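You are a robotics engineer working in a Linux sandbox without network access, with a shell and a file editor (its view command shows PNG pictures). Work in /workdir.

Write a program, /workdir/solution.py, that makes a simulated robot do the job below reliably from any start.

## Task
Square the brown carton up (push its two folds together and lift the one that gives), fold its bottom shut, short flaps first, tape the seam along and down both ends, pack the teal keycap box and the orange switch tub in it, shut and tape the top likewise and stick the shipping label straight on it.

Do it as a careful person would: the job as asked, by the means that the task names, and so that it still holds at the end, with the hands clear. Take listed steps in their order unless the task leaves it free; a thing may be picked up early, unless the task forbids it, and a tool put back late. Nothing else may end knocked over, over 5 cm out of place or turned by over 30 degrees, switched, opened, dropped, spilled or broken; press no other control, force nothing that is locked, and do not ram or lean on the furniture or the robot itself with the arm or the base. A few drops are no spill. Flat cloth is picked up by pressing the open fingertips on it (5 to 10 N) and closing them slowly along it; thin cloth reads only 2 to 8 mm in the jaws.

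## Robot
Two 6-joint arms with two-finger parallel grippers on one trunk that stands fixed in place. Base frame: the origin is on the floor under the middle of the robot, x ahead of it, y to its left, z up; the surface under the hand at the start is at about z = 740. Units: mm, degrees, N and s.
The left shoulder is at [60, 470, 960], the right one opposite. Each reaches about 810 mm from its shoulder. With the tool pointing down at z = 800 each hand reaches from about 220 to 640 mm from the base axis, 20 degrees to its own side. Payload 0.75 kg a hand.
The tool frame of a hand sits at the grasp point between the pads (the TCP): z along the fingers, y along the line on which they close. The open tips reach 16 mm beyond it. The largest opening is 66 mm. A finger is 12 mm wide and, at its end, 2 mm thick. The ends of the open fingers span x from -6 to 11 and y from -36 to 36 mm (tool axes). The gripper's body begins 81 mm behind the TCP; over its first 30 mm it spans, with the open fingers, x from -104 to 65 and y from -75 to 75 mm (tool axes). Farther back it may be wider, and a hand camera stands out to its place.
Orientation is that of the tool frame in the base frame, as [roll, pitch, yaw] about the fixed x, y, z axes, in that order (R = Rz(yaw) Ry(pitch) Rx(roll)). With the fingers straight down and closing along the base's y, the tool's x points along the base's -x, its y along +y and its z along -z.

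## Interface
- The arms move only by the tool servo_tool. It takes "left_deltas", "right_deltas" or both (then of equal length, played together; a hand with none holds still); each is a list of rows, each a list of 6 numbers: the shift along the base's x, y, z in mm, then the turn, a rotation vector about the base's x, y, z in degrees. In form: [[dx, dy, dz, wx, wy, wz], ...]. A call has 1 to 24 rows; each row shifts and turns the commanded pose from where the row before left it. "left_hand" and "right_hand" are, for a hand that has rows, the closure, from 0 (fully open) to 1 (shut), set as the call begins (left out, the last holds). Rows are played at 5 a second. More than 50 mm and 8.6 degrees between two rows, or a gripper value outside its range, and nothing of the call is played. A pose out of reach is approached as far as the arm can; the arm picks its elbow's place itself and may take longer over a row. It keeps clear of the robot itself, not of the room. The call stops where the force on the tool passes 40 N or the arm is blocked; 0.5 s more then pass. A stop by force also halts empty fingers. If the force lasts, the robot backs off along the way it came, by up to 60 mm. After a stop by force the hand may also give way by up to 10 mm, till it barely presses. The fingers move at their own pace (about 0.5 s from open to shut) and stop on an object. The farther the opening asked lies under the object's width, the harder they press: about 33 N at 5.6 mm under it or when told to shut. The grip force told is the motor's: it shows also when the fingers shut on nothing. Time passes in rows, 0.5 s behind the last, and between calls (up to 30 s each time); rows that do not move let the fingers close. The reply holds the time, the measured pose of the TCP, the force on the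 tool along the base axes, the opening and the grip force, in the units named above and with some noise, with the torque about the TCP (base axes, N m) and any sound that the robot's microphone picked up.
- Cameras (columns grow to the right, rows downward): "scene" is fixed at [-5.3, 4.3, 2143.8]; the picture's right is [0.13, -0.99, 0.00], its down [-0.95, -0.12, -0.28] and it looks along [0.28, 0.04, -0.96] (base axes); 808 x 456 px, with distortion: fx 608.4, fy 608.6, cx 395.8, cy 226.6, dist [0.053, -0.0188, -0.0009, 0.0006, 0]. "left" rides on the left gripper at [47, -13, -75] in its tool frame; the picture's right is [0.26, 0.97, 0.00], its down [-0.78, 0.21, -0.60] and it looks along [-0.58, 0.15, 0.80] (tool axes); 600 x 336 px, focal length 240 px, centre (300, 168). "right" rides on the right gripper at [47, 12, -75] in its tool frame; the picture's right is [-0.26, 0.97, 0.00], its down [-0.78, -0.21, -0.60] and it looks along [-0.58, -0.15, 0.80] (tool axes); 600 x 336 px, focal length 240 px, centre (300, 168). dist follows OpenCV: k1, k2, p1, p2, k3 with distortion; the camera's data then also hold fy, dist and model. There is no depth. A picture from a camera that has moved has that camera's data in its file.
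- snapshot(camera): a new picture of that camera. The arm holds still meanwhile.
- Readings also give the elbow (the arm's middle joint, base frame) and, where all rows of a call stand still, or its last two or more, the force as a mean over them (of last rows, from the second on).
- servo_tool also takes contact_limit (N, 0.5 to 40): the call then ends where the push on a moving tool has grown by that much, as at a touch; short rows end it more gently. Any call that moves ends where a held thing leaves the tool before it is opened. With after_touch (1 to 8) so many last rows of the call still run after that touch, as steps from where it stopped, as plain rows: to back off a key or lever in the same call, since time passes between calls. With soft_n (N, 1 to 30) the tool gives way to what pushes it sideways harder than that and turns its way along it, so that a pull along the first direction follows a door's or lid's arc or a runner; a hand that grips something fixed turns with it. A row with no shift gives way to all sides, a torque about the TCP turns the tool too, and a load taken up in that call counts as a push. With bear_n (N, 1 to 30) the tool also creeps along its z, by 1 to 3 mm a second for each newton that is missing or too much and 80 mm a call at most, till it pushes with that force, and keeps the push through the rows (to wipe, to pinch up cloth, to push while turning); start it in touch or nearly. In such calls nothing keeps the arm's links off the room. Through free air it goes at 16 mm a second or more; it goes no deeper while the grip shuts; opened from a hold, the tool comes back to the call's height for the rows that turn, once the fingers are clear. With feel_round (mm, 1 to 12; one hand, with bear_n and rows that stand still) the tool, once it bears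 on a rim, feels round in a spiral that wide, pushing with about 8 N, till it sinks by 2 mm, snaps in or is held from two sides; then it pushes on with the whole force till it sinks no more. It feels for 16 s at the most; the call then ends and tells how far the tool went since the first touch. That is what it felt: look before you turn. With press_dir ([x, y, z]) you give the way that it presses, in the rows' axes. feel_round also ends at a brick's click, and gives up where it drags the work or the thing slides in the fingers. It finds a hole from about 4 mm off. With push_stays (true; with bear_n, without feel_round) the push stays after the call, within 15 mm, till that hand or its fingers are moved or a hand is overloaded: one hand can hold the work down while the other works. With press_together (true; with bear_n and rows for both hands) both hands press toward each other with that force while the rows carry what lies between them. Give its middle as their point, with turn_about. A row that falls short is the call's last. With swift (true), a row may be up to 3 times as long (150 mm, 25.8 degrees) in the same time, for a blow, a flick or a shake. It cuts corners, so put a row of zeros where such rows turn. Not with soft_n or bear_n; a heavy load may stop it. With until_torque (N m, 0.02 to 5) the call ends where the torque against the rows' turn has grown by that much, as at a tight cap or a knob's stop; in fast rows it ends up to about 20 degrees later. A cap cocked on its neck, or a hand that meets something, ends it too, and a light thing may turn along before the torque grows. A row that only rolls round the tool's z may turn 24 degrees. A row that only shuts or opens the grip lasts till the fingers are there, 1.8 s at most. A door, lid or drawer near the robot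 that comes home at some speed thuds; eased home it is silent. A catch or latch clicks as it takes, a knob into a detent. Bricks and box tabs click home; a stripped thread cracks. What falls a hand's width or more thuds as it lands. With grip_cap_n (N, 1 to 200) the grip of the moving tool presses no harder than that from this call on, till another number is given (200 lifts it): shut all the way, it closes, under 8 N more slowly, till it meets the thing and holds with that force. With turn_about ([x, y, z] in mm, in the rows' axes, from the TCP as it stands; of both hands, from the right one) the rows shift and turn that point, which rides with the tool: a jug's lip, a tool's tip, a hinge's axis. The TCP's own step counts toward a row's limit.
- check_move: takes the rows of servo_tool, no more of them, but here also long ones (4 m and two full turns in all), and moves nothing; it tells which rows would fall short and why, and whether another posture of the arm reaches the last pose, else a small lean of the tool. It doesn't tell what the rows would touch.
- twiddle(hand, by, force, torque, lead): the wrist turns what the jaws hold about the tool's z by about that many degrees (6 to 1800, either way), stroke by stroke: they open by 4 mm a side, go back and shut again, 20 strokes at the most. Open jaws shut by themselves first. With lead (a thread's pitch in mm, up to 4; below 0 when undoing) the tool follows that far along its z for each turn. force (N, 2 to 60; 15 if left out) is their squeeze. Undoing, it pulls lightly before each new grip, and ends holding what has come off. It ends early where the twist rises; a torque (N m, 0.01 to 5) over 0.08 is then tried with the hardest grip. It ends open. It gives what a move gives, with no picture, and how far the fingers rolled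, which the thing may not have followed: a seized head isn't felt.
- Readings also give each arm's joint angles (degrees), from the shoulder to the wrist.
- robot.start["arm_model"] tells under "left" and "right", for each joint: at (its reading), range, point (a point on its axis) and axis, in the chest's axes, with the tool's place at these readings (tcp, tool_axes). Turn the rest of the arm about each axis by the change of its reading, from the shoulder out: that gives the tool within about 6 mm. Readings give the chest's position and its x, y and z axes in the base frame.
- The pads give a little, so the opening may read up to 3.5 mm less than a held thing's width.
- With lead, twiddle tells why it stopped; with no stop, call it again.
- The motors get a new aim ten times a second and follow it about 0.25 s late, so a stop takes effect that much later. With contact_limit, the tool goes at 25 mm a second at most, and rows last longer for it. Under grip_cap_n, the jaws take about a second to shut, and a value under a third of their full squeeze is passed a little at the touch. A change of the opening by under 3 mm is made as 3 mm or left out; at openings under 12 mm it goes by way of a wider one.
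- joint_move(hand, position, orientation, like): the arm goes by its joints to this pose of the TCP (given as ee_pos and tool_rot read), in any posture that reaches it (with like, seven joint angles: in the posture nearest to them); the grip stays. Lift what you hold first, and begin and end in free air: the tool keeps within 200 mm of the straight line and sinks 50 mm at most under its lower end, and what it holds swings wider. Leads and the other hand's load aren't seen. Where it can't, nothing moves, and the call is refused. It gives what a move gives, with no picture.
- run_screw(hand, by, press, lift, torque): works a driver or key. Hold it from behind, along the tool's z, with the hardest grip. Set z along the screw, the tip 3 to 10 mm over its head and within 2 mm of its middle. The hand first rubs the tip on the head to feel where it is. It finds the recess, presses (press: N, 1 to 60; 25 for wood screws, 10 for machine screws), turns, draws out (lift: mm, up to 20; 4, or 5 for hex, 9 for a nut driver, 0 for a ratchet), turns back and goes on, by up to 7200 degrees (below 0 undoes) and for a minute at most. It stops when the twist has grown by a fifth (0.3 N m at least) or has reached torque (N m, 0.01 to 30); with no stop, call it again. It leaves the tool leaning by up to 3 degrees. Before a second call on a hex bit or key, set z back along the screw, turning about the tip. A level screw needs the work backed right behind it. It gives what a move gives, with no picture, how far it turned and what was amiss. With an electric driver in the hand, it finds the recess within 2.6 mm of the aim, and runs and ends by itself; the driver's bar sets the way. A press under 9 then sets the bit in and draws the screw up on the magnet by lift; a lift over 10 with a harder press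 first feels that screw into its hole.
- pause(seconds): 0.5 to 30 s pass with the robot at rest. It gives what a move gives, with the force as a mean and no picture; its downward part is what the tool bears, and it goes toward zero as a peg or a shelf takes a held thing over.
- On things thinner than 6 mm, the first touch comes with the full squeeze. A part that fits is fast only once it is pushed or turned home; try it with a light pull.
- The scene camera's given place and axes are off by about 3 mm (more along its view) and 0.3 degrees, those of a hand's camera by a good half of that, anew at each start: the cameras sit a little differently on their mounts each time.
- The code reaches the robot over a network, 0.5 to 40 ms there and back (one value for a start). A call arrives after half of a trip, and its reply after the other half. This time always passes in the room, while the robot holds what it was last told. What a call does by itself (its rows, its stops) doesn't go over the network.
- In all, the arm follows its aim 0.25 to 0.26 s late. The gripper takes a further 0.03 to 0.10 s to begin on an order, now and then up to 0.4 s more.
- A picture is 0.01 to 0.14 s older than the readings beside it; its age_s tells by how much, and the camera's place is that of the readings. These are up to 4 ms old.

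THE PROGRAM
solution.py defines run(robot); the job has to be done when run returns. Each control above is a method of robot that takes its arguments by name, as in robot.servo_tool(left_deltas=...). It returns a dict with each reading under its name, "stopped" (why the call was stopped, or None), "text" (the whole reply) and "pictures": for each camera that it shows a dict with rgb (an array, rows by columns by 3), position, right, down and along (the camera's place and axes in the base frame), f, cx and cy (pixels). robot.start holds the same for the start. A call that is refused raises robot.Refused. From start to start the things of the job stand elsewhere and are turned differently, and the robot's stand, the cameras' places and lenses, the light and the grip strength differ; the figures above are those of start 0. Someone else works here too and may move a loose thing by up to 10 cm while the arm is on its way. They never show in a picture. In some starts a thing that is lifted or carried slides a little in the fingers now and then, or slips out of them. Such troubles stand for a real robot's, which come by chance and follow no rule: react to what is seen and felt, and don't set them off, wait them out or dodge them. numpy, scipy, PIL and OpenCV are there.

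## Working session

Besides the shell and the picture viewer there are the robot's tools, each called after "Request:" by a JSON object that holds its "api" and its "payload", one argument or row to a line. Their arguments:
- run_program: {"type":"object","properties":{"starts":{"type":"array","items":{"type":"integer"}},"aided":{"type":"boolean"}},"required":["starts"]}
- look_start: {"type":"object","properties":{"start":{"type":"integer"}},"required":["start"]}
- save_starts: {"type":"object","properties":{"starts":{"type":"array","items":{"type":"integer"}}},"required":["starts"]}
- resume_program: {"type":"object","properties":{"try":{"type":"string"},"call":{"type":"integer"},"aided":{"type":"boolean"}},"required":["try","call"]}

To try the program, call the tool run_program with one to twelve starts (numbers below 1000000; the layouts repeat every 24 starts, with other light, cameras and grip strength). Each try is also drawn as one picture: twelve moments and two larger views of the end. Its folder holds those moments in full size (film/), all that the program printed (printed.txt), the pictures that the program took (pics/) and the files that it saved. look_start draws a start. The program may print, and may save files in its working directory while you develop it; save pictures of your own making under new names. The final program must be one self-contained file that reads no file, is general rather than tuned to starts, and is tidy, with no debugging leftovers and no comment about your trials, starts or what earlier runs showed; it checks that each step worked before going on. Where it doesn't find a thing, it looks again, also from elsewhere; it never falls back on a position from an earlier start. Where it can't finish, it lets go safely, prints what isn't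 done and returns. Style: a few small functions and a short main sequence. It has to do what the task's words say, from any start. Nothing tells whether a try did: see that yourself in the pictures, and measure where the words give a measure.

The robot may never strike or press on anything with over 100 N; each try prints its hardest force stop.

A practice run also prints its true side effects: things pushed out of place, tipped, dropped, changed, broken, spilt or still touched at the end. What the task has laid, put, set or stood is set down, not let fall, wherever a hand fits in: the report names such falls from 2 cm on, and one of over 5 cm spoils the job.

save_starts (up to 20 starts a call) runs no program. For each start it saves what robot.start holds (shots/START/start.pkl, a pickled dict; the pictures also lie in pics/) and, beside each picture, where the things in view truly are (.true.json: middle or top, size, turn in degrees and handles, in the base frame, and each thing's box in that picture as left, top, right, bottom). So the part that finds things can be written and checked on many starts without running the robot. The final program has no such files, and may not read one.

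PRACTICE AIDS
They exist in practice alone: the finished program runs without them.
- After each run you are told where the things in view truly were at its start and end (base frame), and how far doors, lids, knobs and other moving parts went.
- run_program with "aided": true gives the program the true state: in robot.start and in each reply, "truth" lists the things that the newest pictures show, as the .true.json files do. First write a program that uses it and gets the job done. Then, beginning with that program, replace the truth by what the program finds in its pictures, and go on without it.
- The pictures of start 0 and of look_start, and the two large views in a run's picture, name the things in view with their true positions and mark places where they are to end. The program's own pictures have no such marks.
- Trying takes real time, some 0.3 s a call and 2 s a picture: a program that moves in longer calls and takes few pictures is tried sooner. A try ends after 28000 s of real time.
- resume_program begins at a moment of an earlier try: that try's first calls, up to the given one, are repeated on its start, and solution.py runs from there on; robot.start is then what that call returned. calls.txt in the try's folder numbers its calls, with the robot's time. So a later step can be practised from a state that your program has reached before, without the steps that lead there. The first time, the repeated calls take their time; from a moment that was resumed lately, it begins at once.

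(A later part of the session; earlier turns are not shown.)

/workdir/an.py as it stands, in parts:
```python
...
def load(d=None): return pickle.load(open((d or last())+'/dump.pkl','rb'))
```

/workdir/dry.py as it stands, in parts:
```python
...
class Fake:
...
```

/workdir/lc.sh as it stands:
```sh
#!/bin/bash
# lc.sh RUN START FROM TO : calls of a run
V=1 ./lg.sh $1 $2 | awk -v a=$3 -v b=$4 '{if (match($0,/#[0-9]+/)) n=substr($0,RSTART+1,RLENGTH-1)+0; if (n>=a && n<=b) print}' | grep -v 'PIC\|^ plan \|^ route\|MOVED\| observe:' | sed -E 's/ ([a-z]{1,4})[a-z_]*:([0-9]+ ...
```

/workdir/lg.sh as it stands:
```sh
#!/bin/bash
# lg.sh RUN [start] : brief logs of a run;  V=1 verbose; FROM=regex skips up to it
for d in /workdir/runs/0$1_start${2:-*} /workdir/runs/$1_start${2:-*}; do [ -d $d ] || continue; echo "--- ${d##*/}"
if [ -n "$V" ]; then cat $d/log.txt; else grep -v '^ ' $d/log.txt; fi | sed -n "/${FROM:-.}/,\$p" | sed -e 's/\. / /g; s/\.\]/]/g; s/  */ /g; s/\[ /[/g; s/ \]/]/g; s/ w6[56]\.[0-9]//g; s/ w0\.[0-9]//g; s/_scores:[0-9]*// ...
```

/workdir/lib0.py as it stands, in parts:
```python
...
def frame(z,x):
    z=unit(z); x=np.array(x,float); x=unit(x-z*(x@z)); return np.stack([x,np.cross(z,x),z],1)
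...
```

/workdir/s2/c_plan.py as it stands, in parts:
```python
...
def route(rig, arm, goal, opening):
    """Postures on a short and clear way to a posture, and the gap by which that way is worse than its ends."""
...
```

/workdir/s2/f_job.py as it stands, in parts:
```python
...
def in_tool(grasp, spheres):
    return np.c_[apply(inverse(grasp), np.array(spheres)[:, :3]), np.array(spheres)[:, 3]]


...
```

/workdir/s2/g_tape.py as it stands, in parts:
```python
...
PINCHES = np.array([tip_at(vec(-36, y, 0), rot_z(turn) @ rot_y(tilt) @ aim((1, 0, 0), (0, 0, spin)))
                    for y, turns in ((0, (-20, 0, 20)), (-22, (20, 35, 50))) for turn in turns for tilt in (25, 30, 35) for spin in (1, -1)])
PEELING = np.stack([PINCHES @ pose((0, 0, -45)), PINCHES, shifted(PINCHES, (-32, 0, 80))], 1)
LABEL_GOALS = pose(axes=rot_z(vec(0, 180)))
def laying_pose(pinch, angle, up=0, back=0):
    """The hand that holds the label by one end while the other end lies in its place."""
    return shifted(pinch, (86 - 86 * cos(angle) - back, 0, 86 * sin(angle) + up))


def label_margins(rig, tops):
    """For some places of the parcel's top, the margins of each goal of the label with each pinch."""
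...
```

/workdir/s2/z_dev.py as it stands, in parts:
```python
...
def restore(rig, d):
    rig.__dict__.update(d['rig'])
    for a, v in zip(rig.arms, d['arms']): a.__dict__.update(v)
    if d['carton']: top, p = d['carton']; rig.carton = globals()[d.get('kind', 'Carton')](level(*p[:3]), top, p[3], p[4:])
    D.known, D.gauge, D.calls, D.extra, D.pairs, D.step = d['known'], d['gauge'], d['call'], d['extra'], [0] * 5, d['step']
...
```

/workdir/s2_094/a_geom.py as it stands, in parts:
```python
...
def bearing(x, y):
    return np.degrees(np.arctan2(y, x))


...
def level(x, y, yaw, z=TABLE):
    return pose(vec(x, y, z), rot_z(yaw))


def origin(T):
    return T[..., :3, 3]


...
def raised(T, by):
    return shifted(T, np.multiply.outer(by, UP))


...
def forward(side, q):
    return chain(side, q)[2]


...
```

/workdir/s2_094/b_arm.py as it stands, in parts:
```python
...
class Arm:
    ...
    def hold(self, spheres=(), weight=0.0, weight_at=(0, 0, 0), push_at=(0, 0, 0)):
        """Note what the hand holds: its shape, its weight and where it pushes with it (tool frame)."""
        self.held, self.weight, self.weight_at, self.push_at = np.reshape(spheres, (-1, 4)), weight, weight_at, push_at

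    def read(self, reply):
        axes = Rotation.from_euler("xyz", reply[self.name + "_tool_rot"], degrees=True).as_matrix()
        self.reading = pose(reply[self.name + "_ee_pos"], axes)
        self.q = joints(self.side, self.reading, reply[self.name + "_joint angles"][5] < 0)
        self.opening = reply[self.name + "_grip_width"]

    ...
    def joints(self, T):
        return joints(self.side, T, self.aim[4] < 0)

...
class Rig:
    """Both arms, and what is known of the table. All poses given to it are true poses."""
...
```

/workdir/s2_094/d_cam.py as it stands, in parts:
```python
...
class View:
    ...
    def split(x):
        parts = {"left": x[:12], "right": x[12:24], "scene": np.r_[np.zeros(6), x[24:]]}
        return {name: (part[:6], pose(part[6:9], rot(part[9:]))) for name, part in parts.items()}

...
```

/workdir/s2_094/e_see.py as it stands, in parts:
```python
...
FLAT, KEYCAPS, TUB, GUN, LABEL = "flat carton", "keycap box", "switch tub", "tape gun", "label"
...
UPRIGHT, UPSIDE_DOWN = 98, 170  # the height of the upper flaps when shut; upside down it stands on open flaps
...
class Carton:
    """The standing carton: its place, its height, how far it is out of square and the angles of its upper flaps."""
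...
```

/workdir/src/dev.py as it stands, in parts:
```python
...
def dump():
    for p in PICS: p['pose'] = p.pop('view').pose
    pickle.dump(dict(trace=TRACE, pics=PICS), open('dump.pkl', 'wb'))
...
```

```bash
cd /workdir; sed -n 70,138p s2/z_dev.py | cut -c1-260
```

```text
        if a not in c: c[a] = c[e] + c[f] - c[b]
    yaw = guess + wrap(bearing(*(c['left'] - c['right'])) - guess, 180); mid = sum(c.values()) / 4
    skew = -wrap(bearing(*(c['front'] - c['back'])) - yaw - 90, 180); frame = level(*mid, yaw); flaps = np.full(4, np.nan)
    for n, t in K.items():
        if n.endswith('flap') and t['pivot'][2] > 825:
            p = apply(inverse(frame), apply(gauge, t['pivot'])); flaps[round(bearing(p[0] / 107, p[1] / 77) / 90) % 4] = t['now']
    return np.r_[mid, yaw, skew, flaps]
def carton_note(old, c, quality, n):
    s = 'carton #%d P%d q%.2f %s' % (D.calls, len(D.pics) - n, quality, np.int32(np.rint(c.state())))
    t = true_state({t['name']: t for p in D.pics[-n:] for t in p['truth'] or []}, yaw_of(old.frame), D.gauge)
    D.pics[-1]['fit'] = c.state(), quality, t
    good = t is not None and quality > .235 and not (np.abs(t - c.state()) > (4, 4, 2.5, 5, 12, 8, 12, 8)).any()
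    log(' ' * int(good and 0) + s, '' if t is None or good else 'true %s' % np.round(t))
    if isinstance(c, LyingCarton):
        K = {t['name']: t for p in D.pics[-3:] for t in p['truth'] or []}
        if 'brown carton back wall' in K: log('lying err', (apply(c.panels(*c.state())[RIGHT], (0, 0, -47)) - apply(D.gauge, K['brown carton back wall']['centre'])).round(), K['brown carton back wall']['now'] - 90)
def true_slip(rig, t):
    c, h = apply(D.gauge, [t['centre'], t['handles'][0]]); T = rig.left.pose
    G = lambda p: shifted(GUN_GRASP, (p[1], 0, p[2])) @ pose((0, 0, 0), rot_y(p[0]))
    r = least_squares(lambda p: np.r_[(apply(T @ inverse(G(p)), [(0, 0, 29), (-93, -17, 29)]) - [c, h]).ravel(), p[1] * .1, p[2] * .1], [0, 0, 0])
    return r.x, G(r.x)
def gun_note(rig, grasp, quality):
    s = 'gun q%.2f %s' % (quality, difference(GUN_GRASP, grasp))
    if 'blue tape gun' in D.known: x, G = true_slip(rig, D.known['blue tape gun']); s += ' true %s roller err %s' % (x, apply(G @ inverse(grasp), ROLLER) - ROLLER)
    log(s)
def tape_note(rig, grasp, want):
    T = inverse(rig.carton.frame) @ rig.left.pose @ inverse(grasp); s = ''
    for t in D.truth or []:
        if t['name'] == 'blue tape gun':
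            c, h = apply(inverse(rig.carton.frame) @ D.gauge, [t['centre'], t['handles'][0]]); u = unit(c - h); v = unit(np.cross((0, 1, 0), u))
            a = bearing(93, 17); x, y = cos(a) * u - sin(a) * v, sin(a) * u + cos(a) * v; s = 'T%s%d' % ((c + 142 * x - 51 * y).round(), round(bearing(-x[2], -x[0])))
    log(' roller', want, apply(T, ROLLER).round(), round(bearing(-T[2, 0], -T[0, 0])), s, 'w%.1f' % rig.left.opening)
class Counting:
    def __init__(s, robot): s._r = robot; s.start = robot.start; s.Refused = robot.Refused; D.truth = robot.start.get('truth'); D.known = {t['name']: t for t in D.truth or []}
    def __getattr__(s, name):
        def g(**kw):
            D.calls += 1; r = getattr(s._r, name)(**kw); D.truth = r.get('truth', D.truth); D.t = r.get('t', D.t)
            D.known.update({t['name']: t for t in r.get('truth', [])})
            return r
        return g
def stage(rig, name, **extra):
    rig.wait(); log('== STAGE', name, 'call', D.calls, 't', round(D.t), 'cpu', round(time.process_time()), 'grip', getattr(D, 'grip', 0), 'MB', __import__('resource').getrusage(0).ru_maxrss // 1024)
    r = {k: v for k, v in rig.__dict__.items() if k not in ('robot', 'left', 'right', 'arms', 'carton')}
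    pickle.dump(dict(name=name, step=D.step, call=D.calls, rig=r, arms=[a.__dict__ for a in rig.arms], carton=rig.carton and (rig.carton.top, rig.carton.state()), kind=type(rig.carton).__name__, known=D.known, gauge=D.gauge, extra=extra), open('state_%.2f.pkl'
def restore(rig, d):
    rig.__dict__.update(d['rig'])
    for a, v in zip(rig.arms, d['arms']): a.__dict__.update(v)
    if d['carton']: top, p = d['carton']; rig.carton = globals()[d.get('kind', 'Carton')](level(*p[:3]), top, p[3], p[4:])
    D.known, D.gauge, D.calls, D.extra, D.pairs, D.step = d['known'], d['gauge'], d['call'], d['extra'], [0] * 5, d['step']
def run(robot):
    robot = Counting(robot); D.step = -1
    if robot.start['t'] > 0:
        robot.start = {**robot.start, 'pictures': pickle.load(open('/workdir/shots/0/start.pkl', 'rb'))['pictures']}
    rig = Rig(robot)
    if robot.start['t'] > 0:
        f = min(sorted(glob.glob('/workdir/runs/*_start%d/state_*.pkl' % START))[::-1], key=lambda f: round(abs(float(f[:-4].split('_')[-1]) - robot.start['t']), 1))
        log('resumed', f, robot.start['t']); restore(rig, pickle.load(open(f, 'rb')))
    try:
        if 'experiment' in globals(): experiment(rig)
        else:
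            for D.step in range(D.step + 1, LAST):
                persist(rig, STEPS[D.step], tries=TRIES); stage(rig, STEPS[D.step].__name__)
    except Failed as e: trouble_note(run, e); View(rig); View(rig, rig.left); View(rig, rig.right)
    except Exception: log('CRASH', traceback.format_exc())
    finally:
        for p in D.pics:
            v = p.pop('view'); p['pose'] = v.pose if v else p['pose']
        pickle.dump(dict(pics=D.pics), open('dump.pkl', 'wb'))
STEPS = [s for s, _ in STEPS] + [park]; LAST = len(STEPS); TRIES = 4
```

```bash
cd /workdir; ls -t v | head -40 | tr '\n' ' '; ls v | grep -i "post\|sheet\|sign"; grep "^ roller" runs/095_start1/log.txt | tail -n 11 | sed 's/\. / /g; s/\.\]/]/g; s/  */ /g; s/\[ /[/g; s/ roller //'; ls shots/0; python3 -c "
import json;d=json.load(open('shots/0/pics/000_scene.true.json'))
for t in (d if isinstance(d,list) else d.get('things',d)): print(str(t)[:200])" | grep -i -v "flap\|wall" | head -20
```

```text
a.png b.png (112, 12, 42, 3, 0.0, '') [115 1 7] 41 T[111 3 6]41 w21.7
(126, 4, 56, 0, 0.0, '') [127 0 2] 56 T[122 -0 2]56 w21.7
(126, -12, 56, 0, 0.0, '') [126 2 -15] 56 T[123 3 -18]55 w21.7
(124, -14, 56, 0, -4.0, '') [124 0 -18] 56 T[122 -1 -21]55 w21.7
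(124, -14, 56, 0, -4.0, '') [124 0 -17] 56 T[122 -1 -21]55 w21.7
(124, -28, 56, 0, -4.0, ' rip') [124 -1 -27] 56 T[123 -1 -32]55 w21.7
(124, -40, 56, 0, -5.5, '') [127 -1 -43] 55 T[122 -1 -42]56 w22.0
(124, -52, 56, 0, -5.5, ' rip') [125 -3 -49] 56 T[122 -3 -50]56 w22.0
(124, -52, 48, 0, -4.0, ' snap, rip') [126 -2 -51] 48 T[123 -1 -53]48 w22.0
(150, -50, 35, 0, 0.0, '') [150 1 -52] 35 T[153 3 -57]33 w22.0
(155, 30, 10, 0, 0.0, '') [154 1 29] 10 T[158 4 26]8 w22.0
pics
start.pkl
{'name': 'teal keycap box', 'centre': [318.0, -242.0, 756.0], 'size': [130.0, 50.0, 32.0], 'yaw': 125.0, 'tilt': 0, 'foot_top_z': [740.0, 772.0], 'box': [491, 257, 550, 299]}
{'name': 'brown carton inside', 'top': [330.0, 211.0, 818.0], 'size': [198.0, 138.0], 'yaw': -69.0}
{'name': 'orange switch tub', 'centre': [425.0, -81.0, 771.0], 'size': [54.0, 54.0, 62.0], 'yaw': -147.0, 'tilt': 0, 'foot_top_z': [740.0, 802.0], 'box': [446, 207, 468, 235]}
{'name': 'shipping label', 'centre': [541.0, -128.0, 815.0], 'size': [76.0, 100.0, 0.0], 'yaw': -92.0, 'tilt': 0, 'foot_top_z': [814.0, 816.0], 'box': [484, 151, 504, 188]}
{'name': 'label feeder', 'centre': [574.0, -129.0, 777.0], 'size': [120.0, 118.0, 75.0], 'yaw': -92.0, 'tilt': 0, 'foot_top_z': [740.0, 815.0], 'box': [457, 132, 515, 192]}
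{'name': 'blue tape gun', 'centre': [443.0, 502.0, 769.0], 'size': [307.0, 125.0, 58.0], 'yaw': 17.0, 'tilt': 0, 'foot_top_z': [740.0, 798.0], 'handles': [[359.0, 459.0, 769.0]], 'box': [186, 118, 241
{'name': 'carton leaflet', 'centre': [741.0, 226.0, 873.0], 'size': [420.0, 193.0, 265.0], 'yaw': -94.0, 'tilt': 0, 'foot_top_z': [740.0, 1005.0], 'box': [253, -6, 442, 141]}
```

```bash
cd /workdir; cat > /tmp/lf.py <<'E'
import pickle,glob,cv2,numpy as np
best=[]
for f in glob.glob('runs/095_start*/dump.pkl'):
    P=pickle.load(open(f,'rb'))['pics']
    for i,p in enumerate(P):
        if p['cam']=='scene': continue
        L=[t for t in p['truth'] or [] if t['name']=='carton leaflet']
        if not L: continue
        c=np.array(L[0]['centre']); T=p['pose']; v=(c-T[:3,3])@T[:3,:3]
        if v[2]>0 and abs(v[0]/v[2])<.6 and abs(v[1]/v[2])<.45: best.append((v[2],f,i,p['rgb']))
best.sort(key=lambda b:b[0]); print([(round(b[0]),b[1][5:15],b[2]) for b in best[:8]])
ims=[cv2.resize(cv2.imdecode(b[3],1)[...,::-1],None,fx=1.3,fy=1.3,interpolation=cv2.INTER_CUBIC)[::-1,::-1] for b in best[:4]]
cv2.imwrite('v/a.png',np.vstack([np.hstack(ims[:2]),np.hstack(ims[2:4])]))
E
python3 /tmp/lf.py
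```

```text
[(363, '095_start0', 2), (435, '095_start5', 125), (448, '095_start4', 2), (633, '095_start1', 95), (698, '095_start1', 110), (768, '095_start5', 129)]
```

View /workdir/v/a.png

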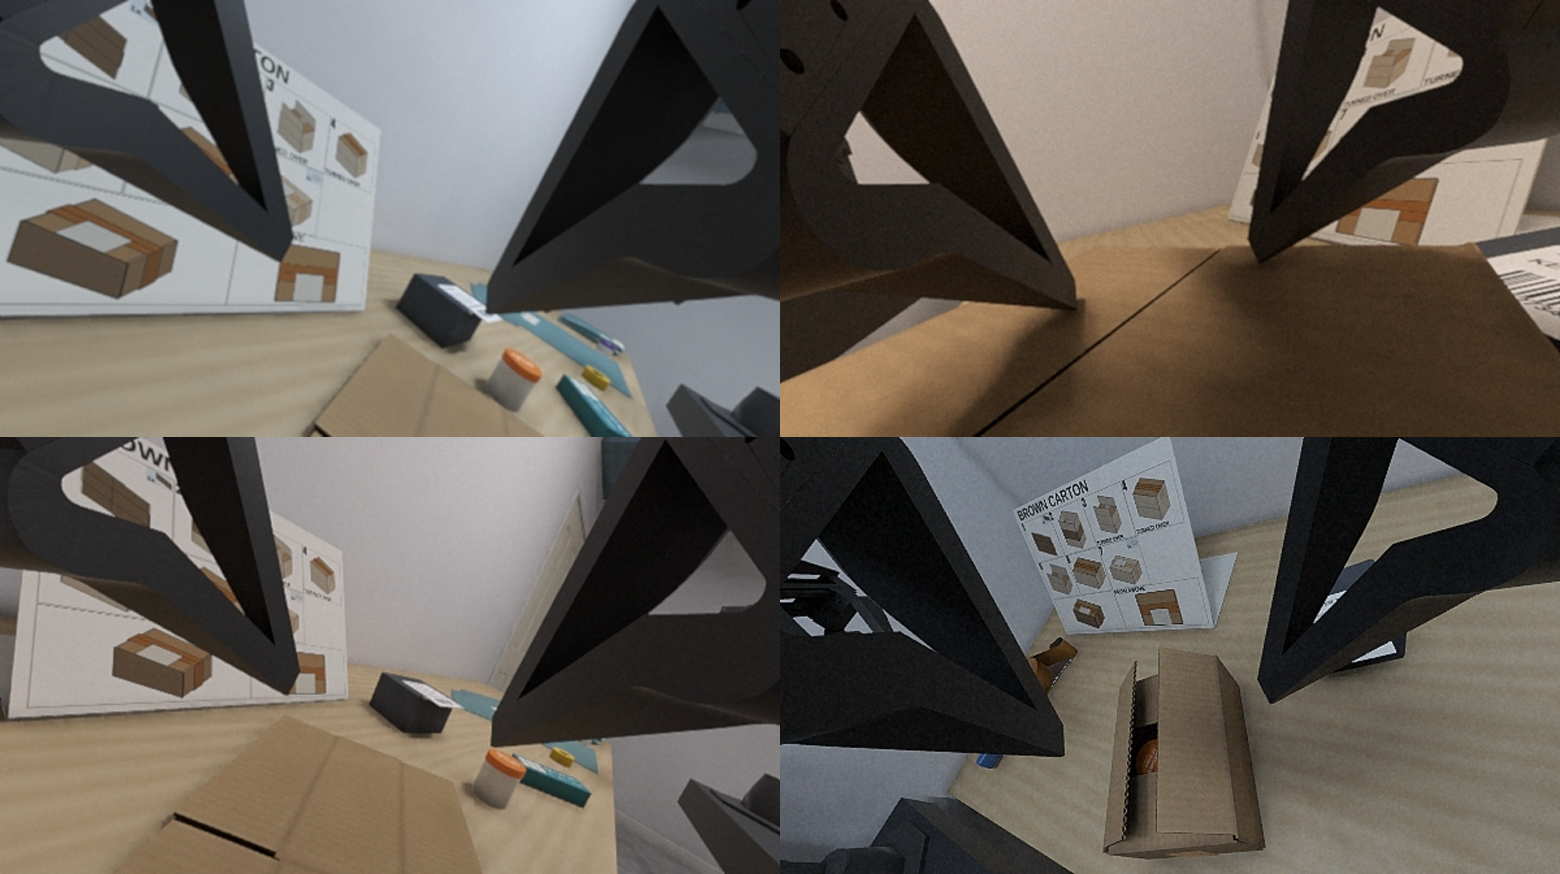

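```bash
cd /workdir; cat > /tmp/lf.py <<'E'
import pickle,glob,cv2,numpy as np
def im(r,i): return cv2.imdecode(pickle.load(open('runs/%s/dump.pkl'%r,'rb'))['pics'][i]['rgb'],1)[...,::-1][::-1,::-1]
a=im('095_start0',2)[150:250,0:290]; b=im('095_start1',95)[15:165,175:345]
a=cv2.resize(a,None,fx=4,fy=4,interpolation=cv2.INTER_CUBIC); b=cv2.resize(b,None,fx=4,fy=4,interpolation=cv2.INTER_CUBIC)
o=np.zeros((1000,1160,3),np.uint8); o[:400]=a; o[400:,:680]=b
cv2.imwrite('v/a.png',o)
E
python3 /tmp/lf.py
```

```text
(no output)
```

View /workdir/v/a.png

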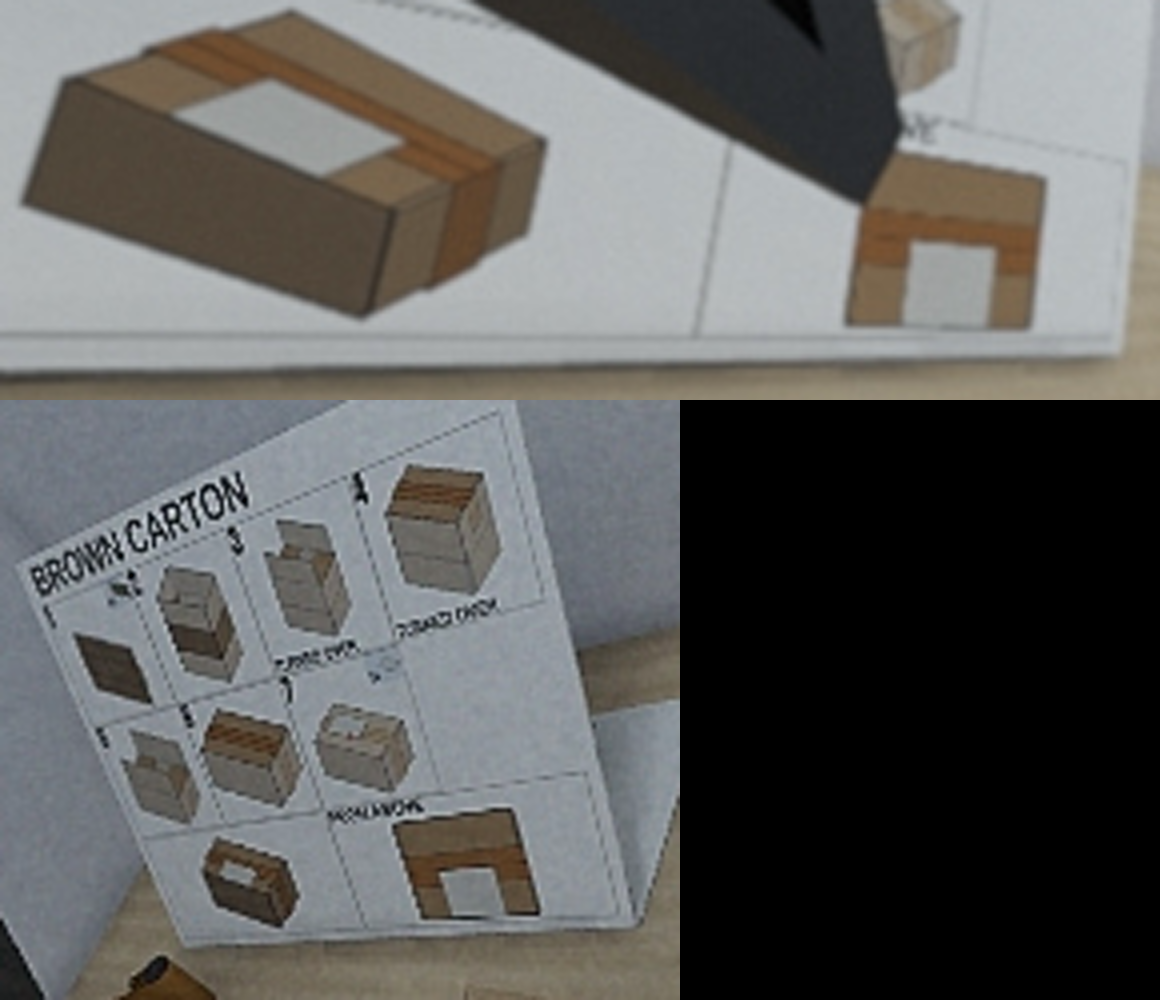

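```bash
cd /workdir; FROM='STAGE fill' W=190 ./lg.sh 95 5 | grep -v MOVED | tail -n 22; n=$(grep "STAGE tape_seam" runs/095_start5/log.txt | tail -n 1 | awk '{print $5}'); V=1 W=200 ./lg.sh 95 5 | awk -v a=$n '{if (match($0,/#[0-9]+/)) n=substr($0,RSTART+1,RLENGTH-1)+0; if (n>=a+7 && n<=a+45) print}' | grep -v PIC | sed 's/ C[0-9].*//' | cut -c1-200; sed -n '/^def chain/,$p' s2/a_geom.py; grep -n "RANGE\|LIMIT" s2/a_geom.py
```

```text
TROUBLE stick_label a move fell short: row 1 (row 1: joint 6 at its end (1 is at the shoulder) #799 [('lay_label', 2116), ('hover_over_carton', 1152)]
carton #809 P138 q0.22 [332 79 38 0 90 90 90 90] true [332 79 38 -1 90 90 90 90]
carton #815 P141 q0.21 [332 79 38 0 90 90 90 90] true [332 79 38 -1 90 90 90 90]
find label m0.00 q0.08 [262 48] 1 err [49.6 -156.4] -178.5
site labelling [332 80] 40 [12] score 10 here 7
find label m0.37 q0.09 [520 -37] -45 err [2.4 -29.4] -119.3
find label m0.51 q0.24 [663 330] 102 err [1011.8 -26.1] 34.6
plan take_label:2095 r -999
TROUBLE stick_label the right hand cannot get to where it is needed #841 [('stick_label', 2145), ('take_label', 2095)]
carton #851 P154 q0.22 [332 78 38 -1 90 90 90 90] true [332 79 38 -1 90 90 90 90]
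carton #857 P157 q0.21 [332 79 38 -2 90 90 90 90] true [332 79 38 -1 90 90 90 90]
find label m0.00 q0.12 [272 13] 38 err [37.5 -114.3] -141.6
site labelling [331.9 78.7] 38 [-999] score -999 here -999
plan take_label:2094 r -999
TROUBLE stick_label the right hand cannot get to where it is needed #857 [('stick_label', 2145), ('take_label', 2094)]
carton #867 P160 q0.22 [332 79 37 -1 90 90 90 90] true [332 79 38 -1 90 90 90 90]
carton #873 P163 q0.21 [332 79 38 -2 90 90 90 90] true [332 79 38 -1 90 90 90 90]
find label m0.00 q0.08 [263 46] 1 err [45.2 -156.4] -178.1
site labelling [332 79.4] 38 [-999] score -999 here -999
plan take_label:2094 r -999
TROUBLE stick_label the right hand cannot get to where it is needed #873 [('stick_label', 2145), ('take_label', 2094)]
TROUBLE run the right hand cannot get to where it is needed #877 [('stick_label', 2145), ('take_label', 2094)]
 #767 drag:1073 l[395 115 927] e[1 3 3] F[-6 6 0]
 #768 drag:1073 r[339 -50 919] e[-2 0 -4] F[1 0 2]
 #769 drag:1074 l[395 113 869] e[1 1 2] F[1 -1 2] r[339 -50 866] e[-3 0 -1] F[0 1 3]
 #770 drag:1075 l[395 114 851] e[0 2 -2] F[0 -1 2] r[338 -50 851] e[-3 -1 -1] F[0 0 7]
MOVED brown carton ([316.0, 88.0, 787.0], 770) [284.0, 137.0, 787.0] #771 drag:1076 [array([47, 71, 63], dtype=int32), array([-19, -88, 64], dtype=int32)]
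MOVED brown carton back wall ([420.0, -26.0, 787.0], 770) [380.0, 17.0, 787.0] #771 drag:1076 [array([-56, 185, 63], dtype=int32), array([-123, 25, 64], dtype=int32)]
 #771 drag:1076 l[363 159 850] e[3 1 -3] F[6 -7 3] r[296 0 851] e[-6 1 -2] F[-1 -9 7]
 #772 drag:1078 l[364 160 923] e[3 2 -1] F[0 0 -3] r[296 0 921] e[-6 2 -2] F[-1 0 -5]
 plan views_of_carton:1009 l 19
 plan views_of_carton:1009 r 19
 #773 views_of_carton:1009 l[305 248 1082] e[1 0 -2] F[5 -3 2]
 #774 views_of_carton:1009 r[281 -117 1053] e[1 0 -5] F[3 6 2]
 #775 views_of_carton:1009
carton #778 P133 q0.25 [332 79 38 0 90 90 90 90] 
site labelling [332 80] 40 [12] score 10 here 7
 plan take_label:2094 r 19
 #779 take_label:2094 r[498 -28 940] e[-3 -3 -2] F[-11 -8 -1]
 #780 take_label:2094
find label m0.66 q0.47 [545 22] -12 err [-0.2 -0.4] 0.2
 plan take_label:2095 r 7
 #783 take_label:2097 r[524 -82 889] e[68 -68 9] F[7 8 -2] w21.8
 #784 take_label:2097 r[453 -16 878] e[-2 -2 -2] F[4 6 -5] w21.8
 #785 take_label:2098 r[452 -17 834] e[-3 -3 -6] F[-3 -5 4] w21.8
 #786 take_label:2099 r[456 -13 845] e[1 1 4] F[0 -1 -4] w21.8
 #787 take_label:2099 r[455 -13 840] e[0 1 0] F[1 1 4] w21.8
 #788 take_label:2100 r[493 1 820] e[0 0 -1] F[-4 -6 4] w21.8
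 #789 take_label:2101 r[493 0 820] e[0 0 -1] F[-4 -5 3] w21.8
 #790 take_label:2101 r[494 2 822] e[1 1 1] F[1 2 -4] w21.8
 #791 take_label:2101 r[494 0 821] e[1 -2 -1] F[4 6 -5] w21.8
 #792 take_label:2102 r[495 0 829] e[2 -2 7] F[3 4 0]
 #793 take_label:2103 r[484 3 841] e[22 -4 -60] F[5 6 -5]
 #794 take_label:2103 r[475 5 863] e[13 -3 -38] F[5 6 -5]
 #795 take_label:2103 r[466 6 885] e[5 -1 -17] F[5 6 -5]
 #796 take_label:2103 r[461 7 900] e[0 0 -1] F[5 6 -5]
 route hover_over_carton:1152 r 4 5
 #797 hover_over_carton:1152 r[477 5 954] e[143 -34 15] F[1 1 -3]
 #798 hover_over_carton:1152 r[489 1 1012] e[154 -38 73] F[0 1 -3]
 #799 hover_over_carton:1152 r[489 2 1013] e[154 -37 74] F[0 0 -2]
TROUBLE stick_label a move fell short: row 1 (row 1: joint 6 at its end (1 is at the shoulder) #799 [('lay_label', 2116), ('hover_over_carton', 1152)]
 #800 withdraw:1051 l[302 250 1082] e[-2 2 -2] F[1 -1 0]
 #801 withdraw:1052 l[314 283 1142] e[0 1 0] F[-6 1 -4]
 #802 withdraw:1052 r[458 -14 1069] e[27 8 23] F[5 7 -1]
 plan views_of_carton:1009 l 19
 plan views_of_carton:1009 r 19
 #803 views_of_carton:1009 l[302 247 1081] e[-2 0 -3] F[6 -2 2]
 #804 views_of_carton:1009 r[275 -121 1079] e[-5 -3 20] F[3 6 2]
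 #805 views_of_carton:1009 r[280 -120 1060] e[0 -2 2] F[3 4 2]
def chain(side, q):
    """Elbow, wrist and tool pose at the joint angles q."""
    q = np.moveaxis(q, -1, 0)
    R = rot_z(-side * q[0]) @ rot_y(q[1])
    elbow = shoulder(side) + R @ UPPER_ARM
    R = R @ rot_y(q[2])
    wrist = elbow + FOREARM * R[..., 2]
    R = R @ rot_z(-side * q[3]) @ rot_y(q[4]) @ rot_z(-side * q[5])
    return elbow, wrist, pose(wrist + HAND * R[..., 2], R)


def forward(side, q):
    return chain(side, q)[2]


def joints(side, T, flipped=False):
    """Joint angles for a tool pose, with the wrist bent the usual way or flipped."""
    x, y, z = np.moveaxis(apply(T, (0, 0, -HAND)) - shoulder(side), -1, 0)
    upper, reach, lean = norm(UPPER_ARM), norm(vec(x, y, z)), bearing(z, np.hypot(x, y))
    lift = lean - arccos((upper ** 2 + reach ** 2 - FOREARM ** 2) / (2 * upper * reach)) - bearing(*UPPER_ARM[::-2])
    dip = lean + arccos((FOREARM ** 2 + reach ** 2 - upper ** 2) / (2 * FOREARM * reach))
    M = (rot_z(bearing(x, y)) @ rot_y(dip)).swapaxes(-1, -2) @ T[..., :3, :3]
    sign = -1 if flipped else 1
    return vec(-side * bearing(x, y), lift, dip - lift, -side * bearing(sign * M[..., 0, 2], sign * M[..., 1, 2]),
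               sign * arccos(M[..., 2, 2]), -side * bearing(-sign * M[..., 2, 0], sign * M[..., 2, 1]))


def room(q):
    """How many degrees the joints are from their ends and from a straight wrist."""
    return np.minimum(np.minimum(q - LOWEST, HIGHEST - q).min(-1), np.abs(q[..., 4]) - 12)
```

```bash
cd /workdir; grep -n "LOWEST\|HIGHEST" s2/a_geom.py | head -3; cat off.py | head -30; cat g_.py; sed -n '/^79[6-9]/p' runs/095_start5/calls.txt | cut -c1-300; head -c 600 runs/095_start5/calls.txt; cat s2/d_cam.py | sed -n '/^def vantage/,$p'
```

```text
141:LOWEST, HIGHEST = vec(-175, -104, 16, -175, -105, -175), vec(175, 70, 178, 175, 126, 175)
177:    return np.minimum(np.minimum(q - LOWEST, HIGHEST - q).min(-1), np.abs(q[..., 4]) - 12)
# offline helpers on the new sources
import pickle,glob,sys,time,types
for f in sorted(glob.glob('/workdir/s2/[a-x]_*.py')): exec(compile(open(f).read(),f,'exec'))
from mont import mont
np.set_printoptions(suppress=True, linewidth=200, precision=1)
log=print
def note(*a): pass
keep=plan_note=route_note=find_note=carton_note=note
def fake_rig():
    r=types.SimpleNamespace(start=pickle.load(open('/workdir/shots/0/start.pkl','rb'))); return Rig(r)
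def views_of(path,rig,sel=None):
    out=[]; P=pickle.load(open(path if path.endswith('pkl') else path+'/dump.pkl','rb'))['pics']
    for p in (P if sel is None else [P[i] for i in sel]):
        v=View.__new__(View); v.pose,v.focal,v.centre,v.dist,v.name=p['pose'],p['focal'],p['centre'],p['dist'],p['cam']
        v.rgb=p['rgb'] if p['rgb'].ndim==3 else cv2.imdecode(p['rgb'],1)
        v.arm={'left':rig.left,'right':rig.right}.get(v.name); v.truth=p['truth']; v.cache={}; v.call=p['call']; v.extra=p
        for a in rig.arms: a.q=p['q'][a.name] if 'q' in p else joints(a.side,p['tools'][a.name]); a.opening=p['opening'][a.name]
        if '066' in path and len(out)<19:
            for a,(o,m) in zip(rig.arms,pickle.load(open(path+'/cal.pkl','rb'))[0]): a.q=a.q+o
        v.free=v.free_of_arms(rig); out.append(v)
    return out
def draw(v,dashes=None,col=(0,255,0),im=None,mask=True):
    if im is None:
        im=(255*(v.rgb[...,::-1]/255.)**.75).astype(np.uint8).copy()
        if mask: im[(v.free-cv2.erode(v.free,np.ones((3,3))))>0]=(0,0,255)
    if dashes is not None:
        for a in v.project(dashes.mean(1)):
            if np.abs(a).max()<2000: cv2.circle(im,tuple(np.rint(a).astype(int)),1,col,-1)
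    return im
def true_place(T,name):
import sys; sys.argv=['x']
exec(open('dry.py').read().split("if __name__")[0])
def rig_of(s):
    fake=Fake(); rig=fake.rig=Rig(fake); rig.__dict__.update(pickle.load(open('/workdir/lay/%d.pkl'%s,'rb')))
    rig.furniture=rig.furniture[:4]+[block(pose(shoulder(arm.side)), (-55, -55, -130), (55, 55, 45)) for arm in rig.arms]
    for n in (FLAT,KEYCAPS,TUB): rig.places.pop(n,None)
    return rig
if __name__=='__main__':
  for s in (4,3,6):
    rig=rig_of(s); print('start',s,'edge',rig.edge, 'label',origin(rig.places[LABEL]).round())
    for far in (60,68):
      ST=np.array([gun_pose(*at) for at in ((-135, -46, -4), (-95,-46,-4),(-98, 28, -4), (40, 12, 8), (130, 0, far), (130, -50, far), (100,-50,far), (150, -50, 35))])
      sites=level(*combinations(np.arange(max(rig.edge+90,300),440,15),range(-60,200,20),range(25,91,5)))
      L=[margins(rig,rig.left,sites[:,None]@raised(ST,top)@GUN_GRASP,held=in_tool(GUN_GRASP,GUN_SHAPE),opening=22) for top in (UPRIGHT,UPSIDE_DOWN)]
      ok=np.minimum(*L)>-5; S=sites[ok]
      R=[margins(rig,rig.right,S[:,None,None]@np.stack([raised(holding_poses(), top + up) for up in (0, 60)], 1),opening=OPEN).max(1) for top in (UPRIGHT,UPSIDE_DOWN)]
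      gap=footprint_gaps(rig,S,109,79)
      sc=np.min([L[0][ok],L[1][ok],*R,gap-10],0)
      for yaw in range(25,91,5):
        m=np.abs(yaw_of(S)-yaw)<1
        if m.any(): i=np.where(m)[0][sc[m].argmax()]; print(' far',far,'yaw',yaw,origin(S[i])[:2],[round(v[i]) for v in (L[0][ok],L[1][ok],*R,gap)], 'n>8',(sc[m]>8).sum())
796 1307.1 s servo_tool
797 1312.5 s servo_tool
798 1317.8 s servo_tool
799 1318.5 s servo_tool
1 1.0 s servo_tool
2 6.1 s servo_tool
3 6.1 s snapshot
4 10.5 s servo_tool
5 11.5 s pause
6 11.5 s snapshot
7 13.6 s servo_tool
8 14.6 s pause
9 14.6 s snapshot
10 18.0 s servo_tool
11 19.0 s pause
12 19.0 s snapshot
13 20.9 s servo_tool
14 21.9 s pause
15 21.9 s snapshot
16 24.5 s servo_tool
17 25.5 s pause
18 25.5 s snapshot
19 27.0 s servo_tool
20 28.0 s pause
21 28.1 s snapshot
22 31.2 s servo_tool
23 32.2 s pause
24 32.2 s snapshot
25 34.1 s servo_tool
26 35.1 s pause
27 35.1 s snapshot
28 38.1 s servo_tool
29 39.1 s pause
30 39.1 s snapshot
31 42.7 s servo_tool
32 47.6 s servo_tool
33 48
```

```bash
cd /workdir; cat s2/d_cam.py | sed -n '1,400p' | grep -n "^def \|^class \|    def " | tr '\n' ' '; echo; grep -n "^def \|^class \|    def " s2/e_see.py | tr '\n' ' '; echo; sed -n '/^def vantage/,/^def survey/p' s2/e_see.py s2/d_cam.py | head -150; cat dry.py | cut -c1-220
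```

```text
5:class View: 8:    def __init__(self, rig, arm=None): 19:    def place(self, offsets, mount): 26:    def free_of_arms(self, rig): 42:    def project(self, points): 51:    def rays(self, pixels): 57:    def sample(self, image, points): 62:def grid(low, high, height, cell): 74:def features(view): 92:def matches(views): 108:def meeting(poses, i, j, rays_i, rays_j): 120:def soft(errors, scale): 125:def adjust(views): 130:    def split(x): 134:    def meet(x): 138:    def errors(x, scale, levels, printed): 161:def park(rig, *arms): 165:def calibrate(rig): 
8:def edges(view): 25:def widened(view, pixels): 36:def behind(points, eye, panels, sizes): 47:def support(views, dashes, panels, sizes, slack): 66:def fit(views, model, guess, spans, groups=((0, 1, 2),), sizes=(), doubt=lambda tries: 0): 79:def dashed(*lines, length=12): 85:def placed(frames, dashes): 89:def rectangle(x0, x1, y0, y1, z): 93:def circle(x, y, z, radius): 121:def balance(rig, views): 131:def merit(view, points): 137:def votes(rig, views, colours, points): 148:def blob(rig, views, thing, low, high, base, cell=4): 164:def find(rig, views, name, low=(230, -450), high=(720, 720), base=TABLE): 177:def find_furniture(rig, views): 194:def vantage(rig, arm, at, distance, tilts, ways=range(0, 360, 30), rolls=range(0, 360, 30)): 202:def views_from(rig, poses): 209:def overviews(rig): 216:def locate(rig, name, views): 229:def survey(rig): 247:class Carton: 250:    def __init__(self, place, top, skew=0, flaps=(0, 0, 0, 0)): 255:    def panels(self, x, y, yaw, skew, *flaps): 263:    def state(self): 266:    def flap(self, which, angle): 269:    def blocks(self, which=range(8)): 273:    def model(self, states): 280:    def fitted(self, views, shift, turn, skew, flaps): 281:        def doubt(states): 289:    def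 sought(self, views, skew=5): 305:class LyingCarton(Carton): 308:    def panels(self, x, y, yaw, *angles): 314:def views_of_carton(rig, arms, distance=400, ways=(75, 90, 105)): 320:def observe(rig, skew=5): 
def vantage(rig, arm, at, distance, tilts, ways=range(0, 360, 30), rolls=range(0, 360, 30)):
    """A pose from which an arm's camera shows a point above its fingers; a way is a bearing along which it looks."""
    tilt, way, roll = combinations(tilts, ways, rolls)
    axes = rot_z(way) @ rot_y(180 - tilt) @ rot_z(roll)
    choices = pose(at - distance * axes[..., 2], axes @ rot_x(-17)) @ inverse(arm.eye)
    return best_poses(rig, arm, choices[:, None], [rig.carton.blocks() if rig.carton else []], OPEN)[0]


def views_from(rig, poses):
    """Pictures from the scene camera and from some hands at these poses."""
    travel(rig, poses, OPEN)
    rig.wait()
    return [View(rig)] + [View(rig, arm) for arm in poses]


def overviews(rig):
    """Pictures of all of the table that the arms reach, one after another."""
    for arm, x, y in ((rig.left, 470, 520), (rig.right, 430, -290), (rig.left, 470, 230), (rig.right, 450, -50)):
        yield views_from(rig, {arm: vantage(rig, arm, vec(x, y, TABLE), 390, (0, 15, 30))})
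        park(rig, arm)


def locate(rig, name, views):
    """Find a thing again near its last place; failing that, look all over the table."""
    near, stray = origin(rig.places.get(name, np.eye(4))), 300 if name == FLAT else 140
    found = find(rig, views, name, near[:2] - stray, near[:2] + stray, near[2]) if name in rig.places else None
    if found is None:
        park(rig)
        found = find(rig, sum(overviews(rig), []), name)
    if found is None:
        raise Failed(f"the {name} is not to be seen")
    rig.places[name] = found
    return found


def survey(rig):
# dry run of the job on a kinematic stand-in: dry.py [-v] starts...
import sys,os,pickle,glob,types,time,traceback
src=''.join(open(f).read() for f in sorted(glob.glob('/workdir/s2/[a-z]_*.py'))); exec(compile(src,'solution.py','exec'))
V='-v' in sys.argv; SAG=SAG*0; PLAY=PLAY*0; PLAY_BY_LOAD=PLAY_BY_LOAD*0
def log(*a):
    s=' '.join(map(str,a))
    if V or not s.startswith((' ','fold miss','gain','cut')): print('   ',s)
class Fake:
    Refused=ZeroDivisionError
    def __init__(s): s.start=pickle.load(open('/workdir/shots/0/start.pkl','rb')); s.worst={}
    def reply(s):
        r=dict(stopped=None,text='heard: rip snap\n')
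        for a in s.rig.arms:
            T=s.T[a.name]; r[a.name+'_ee_pos']=origin(T); r[a.name+'_tool_rot']=Rotation.from_matrix(T[:3,:3]).as_euler('xyz',True); r[a.name+'_grip_width']=max(s.o[a.name],2.4)
            r[a.name+'_joint angles']=[0]*5+[a.aim[4],0]
        return r
    def pause(s,**k): return s.reply()
    def joint_move(s,hand,position,orientation,like): s.T[hand]=pose(position,Rotation.from_euler('xyz',orientation,True).as_matrix()); r=s.reply(); r[hand+'_joint angles'][5]=like[5]; return r
    def servo_tool(s,**k):
        D.calls+=1; P={}
        for a in s.rig.arms:
            s.o[a.name]=OPEN*(1-k[a.name+'_hand']) if a.name+'_hand' in k else s.o[a.name]; P[a]=[]
            for row in k.get(a.name+'_deltas',[]): s.T[a.name]=stepped(s.T[a.name],np.array(row)); P[a].append(s.T[a.name])
        r=s.reply()
        for a in s.rig.arms: a.read(r)
        for a,Ts in P.items():
            if not Ts: continue
            q=a.joints(np.array(Ts)); sp=np.r_[hand_spheres(a,s.o[a.name])[16:],a.held]
            sets={'furn%d'%i:[b] for i,b in enumerate(s.rig.furniture)}; sets.update({n:[block(T,*b) for b in THINGS[n].boxes] for n,T in s.rig.places.items()})
            sets['arm']=arm_blocks(s.rig.other(a))
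            for n,B in sets.items():
                g=gaps(a,q[-1:] if n=='arm' else q,sp,B).min()
                if g<3 and not (n=='furn0' and len(a.held)): key=(where2(),a.name[0],n); s.worst[key]=min(s.worst.get(key,99),round(g))
            if room(q).min()<2: s.worst[(where2(),a.name[0],'room')]=round(room(q).min())
        return r
def where2():
    f=inspect.currentframe().f_back.f_back
    while f.f_code.co_name in SKIP: f=f.f_back
    return f.f_code.co_name
def note(*a): pass
def stage(*a,**k): pass
tape_note=find_note=check_grip=note
def check_tape(rig): rig.carton.flaps[:]=90
carton_note=note
def votes(*a): return np.ones(99)
def label_on_carton(rig):
    D.lab=not getattr(D,'lab',0); return None if D.lab else np.eye(4)
gun_note=note
def fit(*a): return np.zeros(3),1
def fit_gun(*a): return GUN_GRASP,1
def View(*a): return None
def find(rig,views,name,*a,**k): return rig.places[name]
def _fitted(self,*a): return self,1
Carton.fitted=_fitted
def dry(s):
    fake=Fake(); rig=fake.rig=Rig(fake); fs=sorted(glob.glob('/workdir/lay/%d.pkl'%s)); rig.__dict__.update(pickle.load(open(fs[-1],'rb')))
    rig.furniture=rig.furniture[:4]+[block(pose(shoulder(arm.side)), (-55, -55, -130), (55, 55, 45)) for arm in rig.arms]
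    fake.T={a.name:forward(a.side,PARKED[a.name]) for a in rig.arms}; fake.o={a.name:66 for a in rig.arms}
    for a in rig.arms: a.aim=PARKED[a.name]; a.read(fake.reply()); a.command=a.reading
    D.calls=0; t=time.time(); print('start',s,'edge',rig.edge)
    for step in STEPS[1:LAST]:
        try: step(rig)
        except Failed as e: trouble_note(step,e); break
    print('    calls',D.calls,'cpu',round(time.time()-t),' '.join('%s/%s/%s:%d'%(*k,v) for k,v in fake.worst.items()))
    return rig
if __name__=='__main__':
    LAST=int(os.environ.get('LAST',99))
    for s in sys.argv[1:]:
        if s!='-v': dry(int(s))
```

```bash
cd /workdir; cat > /tmp/l5.py <<'E'
exec(open('/workdir/g_.py').read().split("if __name__")[0].replace("exec(open('dry.py').read().split(\"","exec(open('dry.py').read().split('if __name__')[0])#") if 0 else "import sys; sys.argv=['x']\nexec(open('dry.py').read().split('if __name__')[0])")
fs=sorted(glob.glob('runs/095_start5/state_*.pkl'),key=lambda f:float(f.split('_')[-1][:-4])); d=pickle.load(open(fs[-1],'rb')); print(d['name'])
fake=Fake(); rig=fake.rig=Rig(fake); restore(rig,d)
rig.carton=Carton(level(332,79,38),UPRIGHT,0,[90]*4); rig.places[LABEL]=level(545,22,-12)
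print(rig.right.offsets, rig.left.offsets)
m=label_margins(rig,rig.carton.frame[None])[0]; goal,pinch=divmod(m.argmax(),len(PINCHES)); print(goal,pinch,np.round(m))
arm=rig.right; label=raised(rig.places[LABEL],75)
print(arm.joints(label@PEELING[pinch])); G=rig.carton.frame@LABEL_GOALS[goal]@laying_pose(PINCHES[pinch],44,35); print(arm.joints(G))
arm.aim=arm.joints(label@PEELING[pinch][2])-arm.offsets; arm.q=arm.aim; arm.hold(in_tool(PINCHES[pinch], [(x, 0, -x / 2 - 20, 35) for x in (0, 30)])); arm.opening=0
print(route(rig,arm,arm.joints(G),0))
E
python3 /tmp/l5.py
```

```text
tape_seam
[ 0.9  0.1 -0.1 -1.6 -1.  -4.1] [ 0.   0.1 -0.  -0.7  0.4 -0.8]
0 24 [-999. -999. -999. -999. -999. -999. -999. -999. -999. -999. -999. -999.  -36.  -39. -999. -999. -999. -999.  -22.  -26. -999. -999. -999. -999.    7.    1.   -9.  -12. -999. -999.    6.    1.  -10.   -7. -999. -999. -999. -999. -999. -999. -999.
 -999. -999. -999. -999. -999. -999. -999. -999. -999. -999. -999. -999. -999. -999. -999. -999. -999. -999. -999. -999. -999. -999. -999. -999. -999. -999. -999. -999. -999. -999. -999.]
[[  59.2   41.4   96.  -115.2   36.2 -132.6]
 [  56.3   48.4   85.6 -114.    33.  -136.5]
 [  59.9   36.8   89.6  -99.4   33.5 -151.1]]
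[ 56.7  22.7 106.6 131.2  19.8 -50. ]
(array([[ 60.8,  32.6,  74.1, -70.3,  36.2, 174.2],
       [ 57.1,  23.4,  84.6,  -0.7,  27.6,  93.9],
       [ 53.5,  14.2,  95.1,  68.9,  18.9,  13.6],
       [ 56.7,  22.7, 106.6, 131.2,  19.8, -50. ]]), np.float64(4.999999999999886))
```

```bash
cd /workdir; cat > /tmp/l1.py <<'E'
from off import *
P=pickle.load(open('runs/095_start1/dump.pkl','rb'))['pics']
for i in (114,115,116,117,118):
    p=P[i]; L=[t for t in p['truth'] if t['name']=='shipping label']; T=forward(-1,p['q']['right'])
    print(i,p['cam'],[{k:t[k] for k in ('centre','yaw','tilt','foot_top_z','size')} for t in L],origin(T),'z',T[:3,2].round(2),bearing(*T[:2,2]).round(1),'y',T[:3,1].round(2))
E
PYTHONPATH=. python3 /tmp/l1.py; W=130 ./lc.sh 95 1 685 724 | sed 's/ C[0-9].*//'; sed -n '/^THINGS/,/^def balance/p' s2/e_see.py
```

```text
 #685 take2097 r[471 -140 890] e[-1 -3 0] F[4 7 -3] w22.3
 #686 take2098 r[470 -141 850] e[-2 -4 0] F[1 1 1] w22.3
 #687 take2099 r[472 -136 849] e[0 1 -1] F[-3 -6 1] w22.3
 #688 take2099 r[472 -136 849] e[0 1 0] F[-3 -5 1] w22.3
 #689 take2100 r[509 -138 823] e[1 1 -1] F[-5 -5 2] w22.3
 #690 take2101 r[510 -138 825] e[2 0 2] F[0 0 -4] w22.3
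 #691 take2101 r[509 -138 825] e[1 1 1] F[5 6 -3] w22.3
 #692 take2101 r[506 -141 821] e[-2 -2 -3] F[-1 -2 2] w22.3
 #693 take2102 r[507 -140 825] e[-2 -1 2] F[-5 0 10] w4.0
 #694 take2103 r[500 -143 843] e[22 5 -61] F[5 4 -5]
 #695 take2103 r[492 -146 865] e[14 2 -39] F[5 5 -3]
 #696 take2103 r[483 -148 887] e[5 1 -17] F[5 6 -4]
 #697 take2103 r[478 -150 901] e[-1 -1 -3] F[5 5 -4]
 #698 hove1152 r[332 27 941] e[-4 -3 0] F[0 0 -4]
 #699 view1009 l[329 209 1089] e[-1 -4 5] F[-1 0 -1]
 #700 view1009
carton #702 P116 q0.29 [356 44 51 1 90 90 90 90] 
 #703 lay2120 r[333 27 920] e[-3 -3 1] F[1 1 2]
 #704 lay2121 r[336 30 919] e[0 0 1] F[-3 -8 1]
 #705 lay2122 r[337 28 902] e[18 18 47] F[0 3 2]
 #706 lay2122 r[330 19 888] e[11 9 32] F[0 0 2]
 #707 lay2122 r[325 12 873] e[6 2 17] F[0 2 1]
 #708 lay2122 r[323 9 857] e[4 -1 1] F[1 1 3]
 #709 pres1876 l[374 63 896] e[-1 -3 2] F[-5 6 -1]
 #710 pres1878 l[375 64 868] e[0 -2 3] F[0 0 4]
 #711 pres1879 l[373 67 853] e[-2 0 0] F[0 0 6]
 #712 lay2124 r[323 9 857] e[4 -1 1] F[0 0 1] w12.1
 #713 lay2125 r[298 -19 858] e[3 -1 -1] F[2 6 -3] w12.1
 #714 lay2126 r[284 -32 904] e[2 1 -1] F[2 5 -3] w12.1
 #715 park671 r[286 -572 1000] e[9 -1 -5] F[6 0 2]
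 #716 park671 r[276 -574 1005] e[-1 -4 0] F[4 0 1]
 #717 lay2128 l[375 63 894] e[0 -4 0] F[0 -1 -3]
 #718 pres1876 l[354 40 894] e[-1 -3 1] F[-6 7 0]
 #719 pres1878 l[354 42 866] e[-1 -2 0] F[0 -1 2]
 #720 pres1879 l[353 43 851] e[-2 0 -3] F[0 0 3]
 #721 pres1878 l[329 11 868] e[-1 -3 2] F[-4 8 0]
 #722 pres1879 l[328 13 851] e[-3 -1 -2] F[1 0 4]
 #723 pres1878 l[311 30 865] e[0 -1 -1] F[4 -7 -2]
 #724 pres1879 l[310 31 851] e[0 0 -3] F[0 0 4]
THINGS = {
    FLAT: Thing(["brown"], [rectangle(-181, 181, -120, 120, 9)], [[(-181, y, 9), (181, y, 9)] for y in (-46, 46)],
                [[(x, y, 9), (x, 2.6 * y, 9)] for x in (-32, -28) for y in (-46, 46)], [((-181, -120, 0), (181, 120, 10))]),
    KEYCAPS: Thing(["teal", "white"], [rectangle(-65, 65, -25, 25, 32)], [rectangle(-65, 65, -25, 25, 0)], [],
                   [((-65, -25, 0), (65, 25, 32))]),
    TUB: Thing(["orange"], [circle(0, 0, 62, 27)], [], [], [((-25, -25, 0), (25, 25, 62))]),
    GUN: Thing(["blue"], [circle(35, 8, 55, 37), rectangle(-153, -22, -29, -8, 46)],
               [circle(35, 8, 55, 54), circle(142, -51, 55, 12)], [],
               [((-153, -32, 0), (0, -5, 46)), ((-20, -46, 0), (90, 63, 58)), ((90, -63, 0), (154, 20, 58))]),
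    LABEL: Thing(["white"], [rectangle(-50, 50, -38, 38, 75)], [], [rectangle(-26, 92, -60, 60, 75)],
                 [((-26, -60, 0), (92, 60, 75))])}


def balance(rig, views):Traceback (most recent call last):
  File "/tmp/l1.py", line 1, in <module>
    from off import *
  File "/workdir/off.py", line 3, in <module>
    for f in sorted(glob.glob('/workdir/s2/[a-x]_*.py')): exec(compile(open(f).read(),f,'exec'))
                                                          ~~~~^^^^^^^^^^^^^^^^^^^^^^^^^^^^^^^^^^
  File "/workdir/s2/a_geom.py", line 10, in <module>
    import cv2
ModuleNotFoundError: No module named 'cv2'
```

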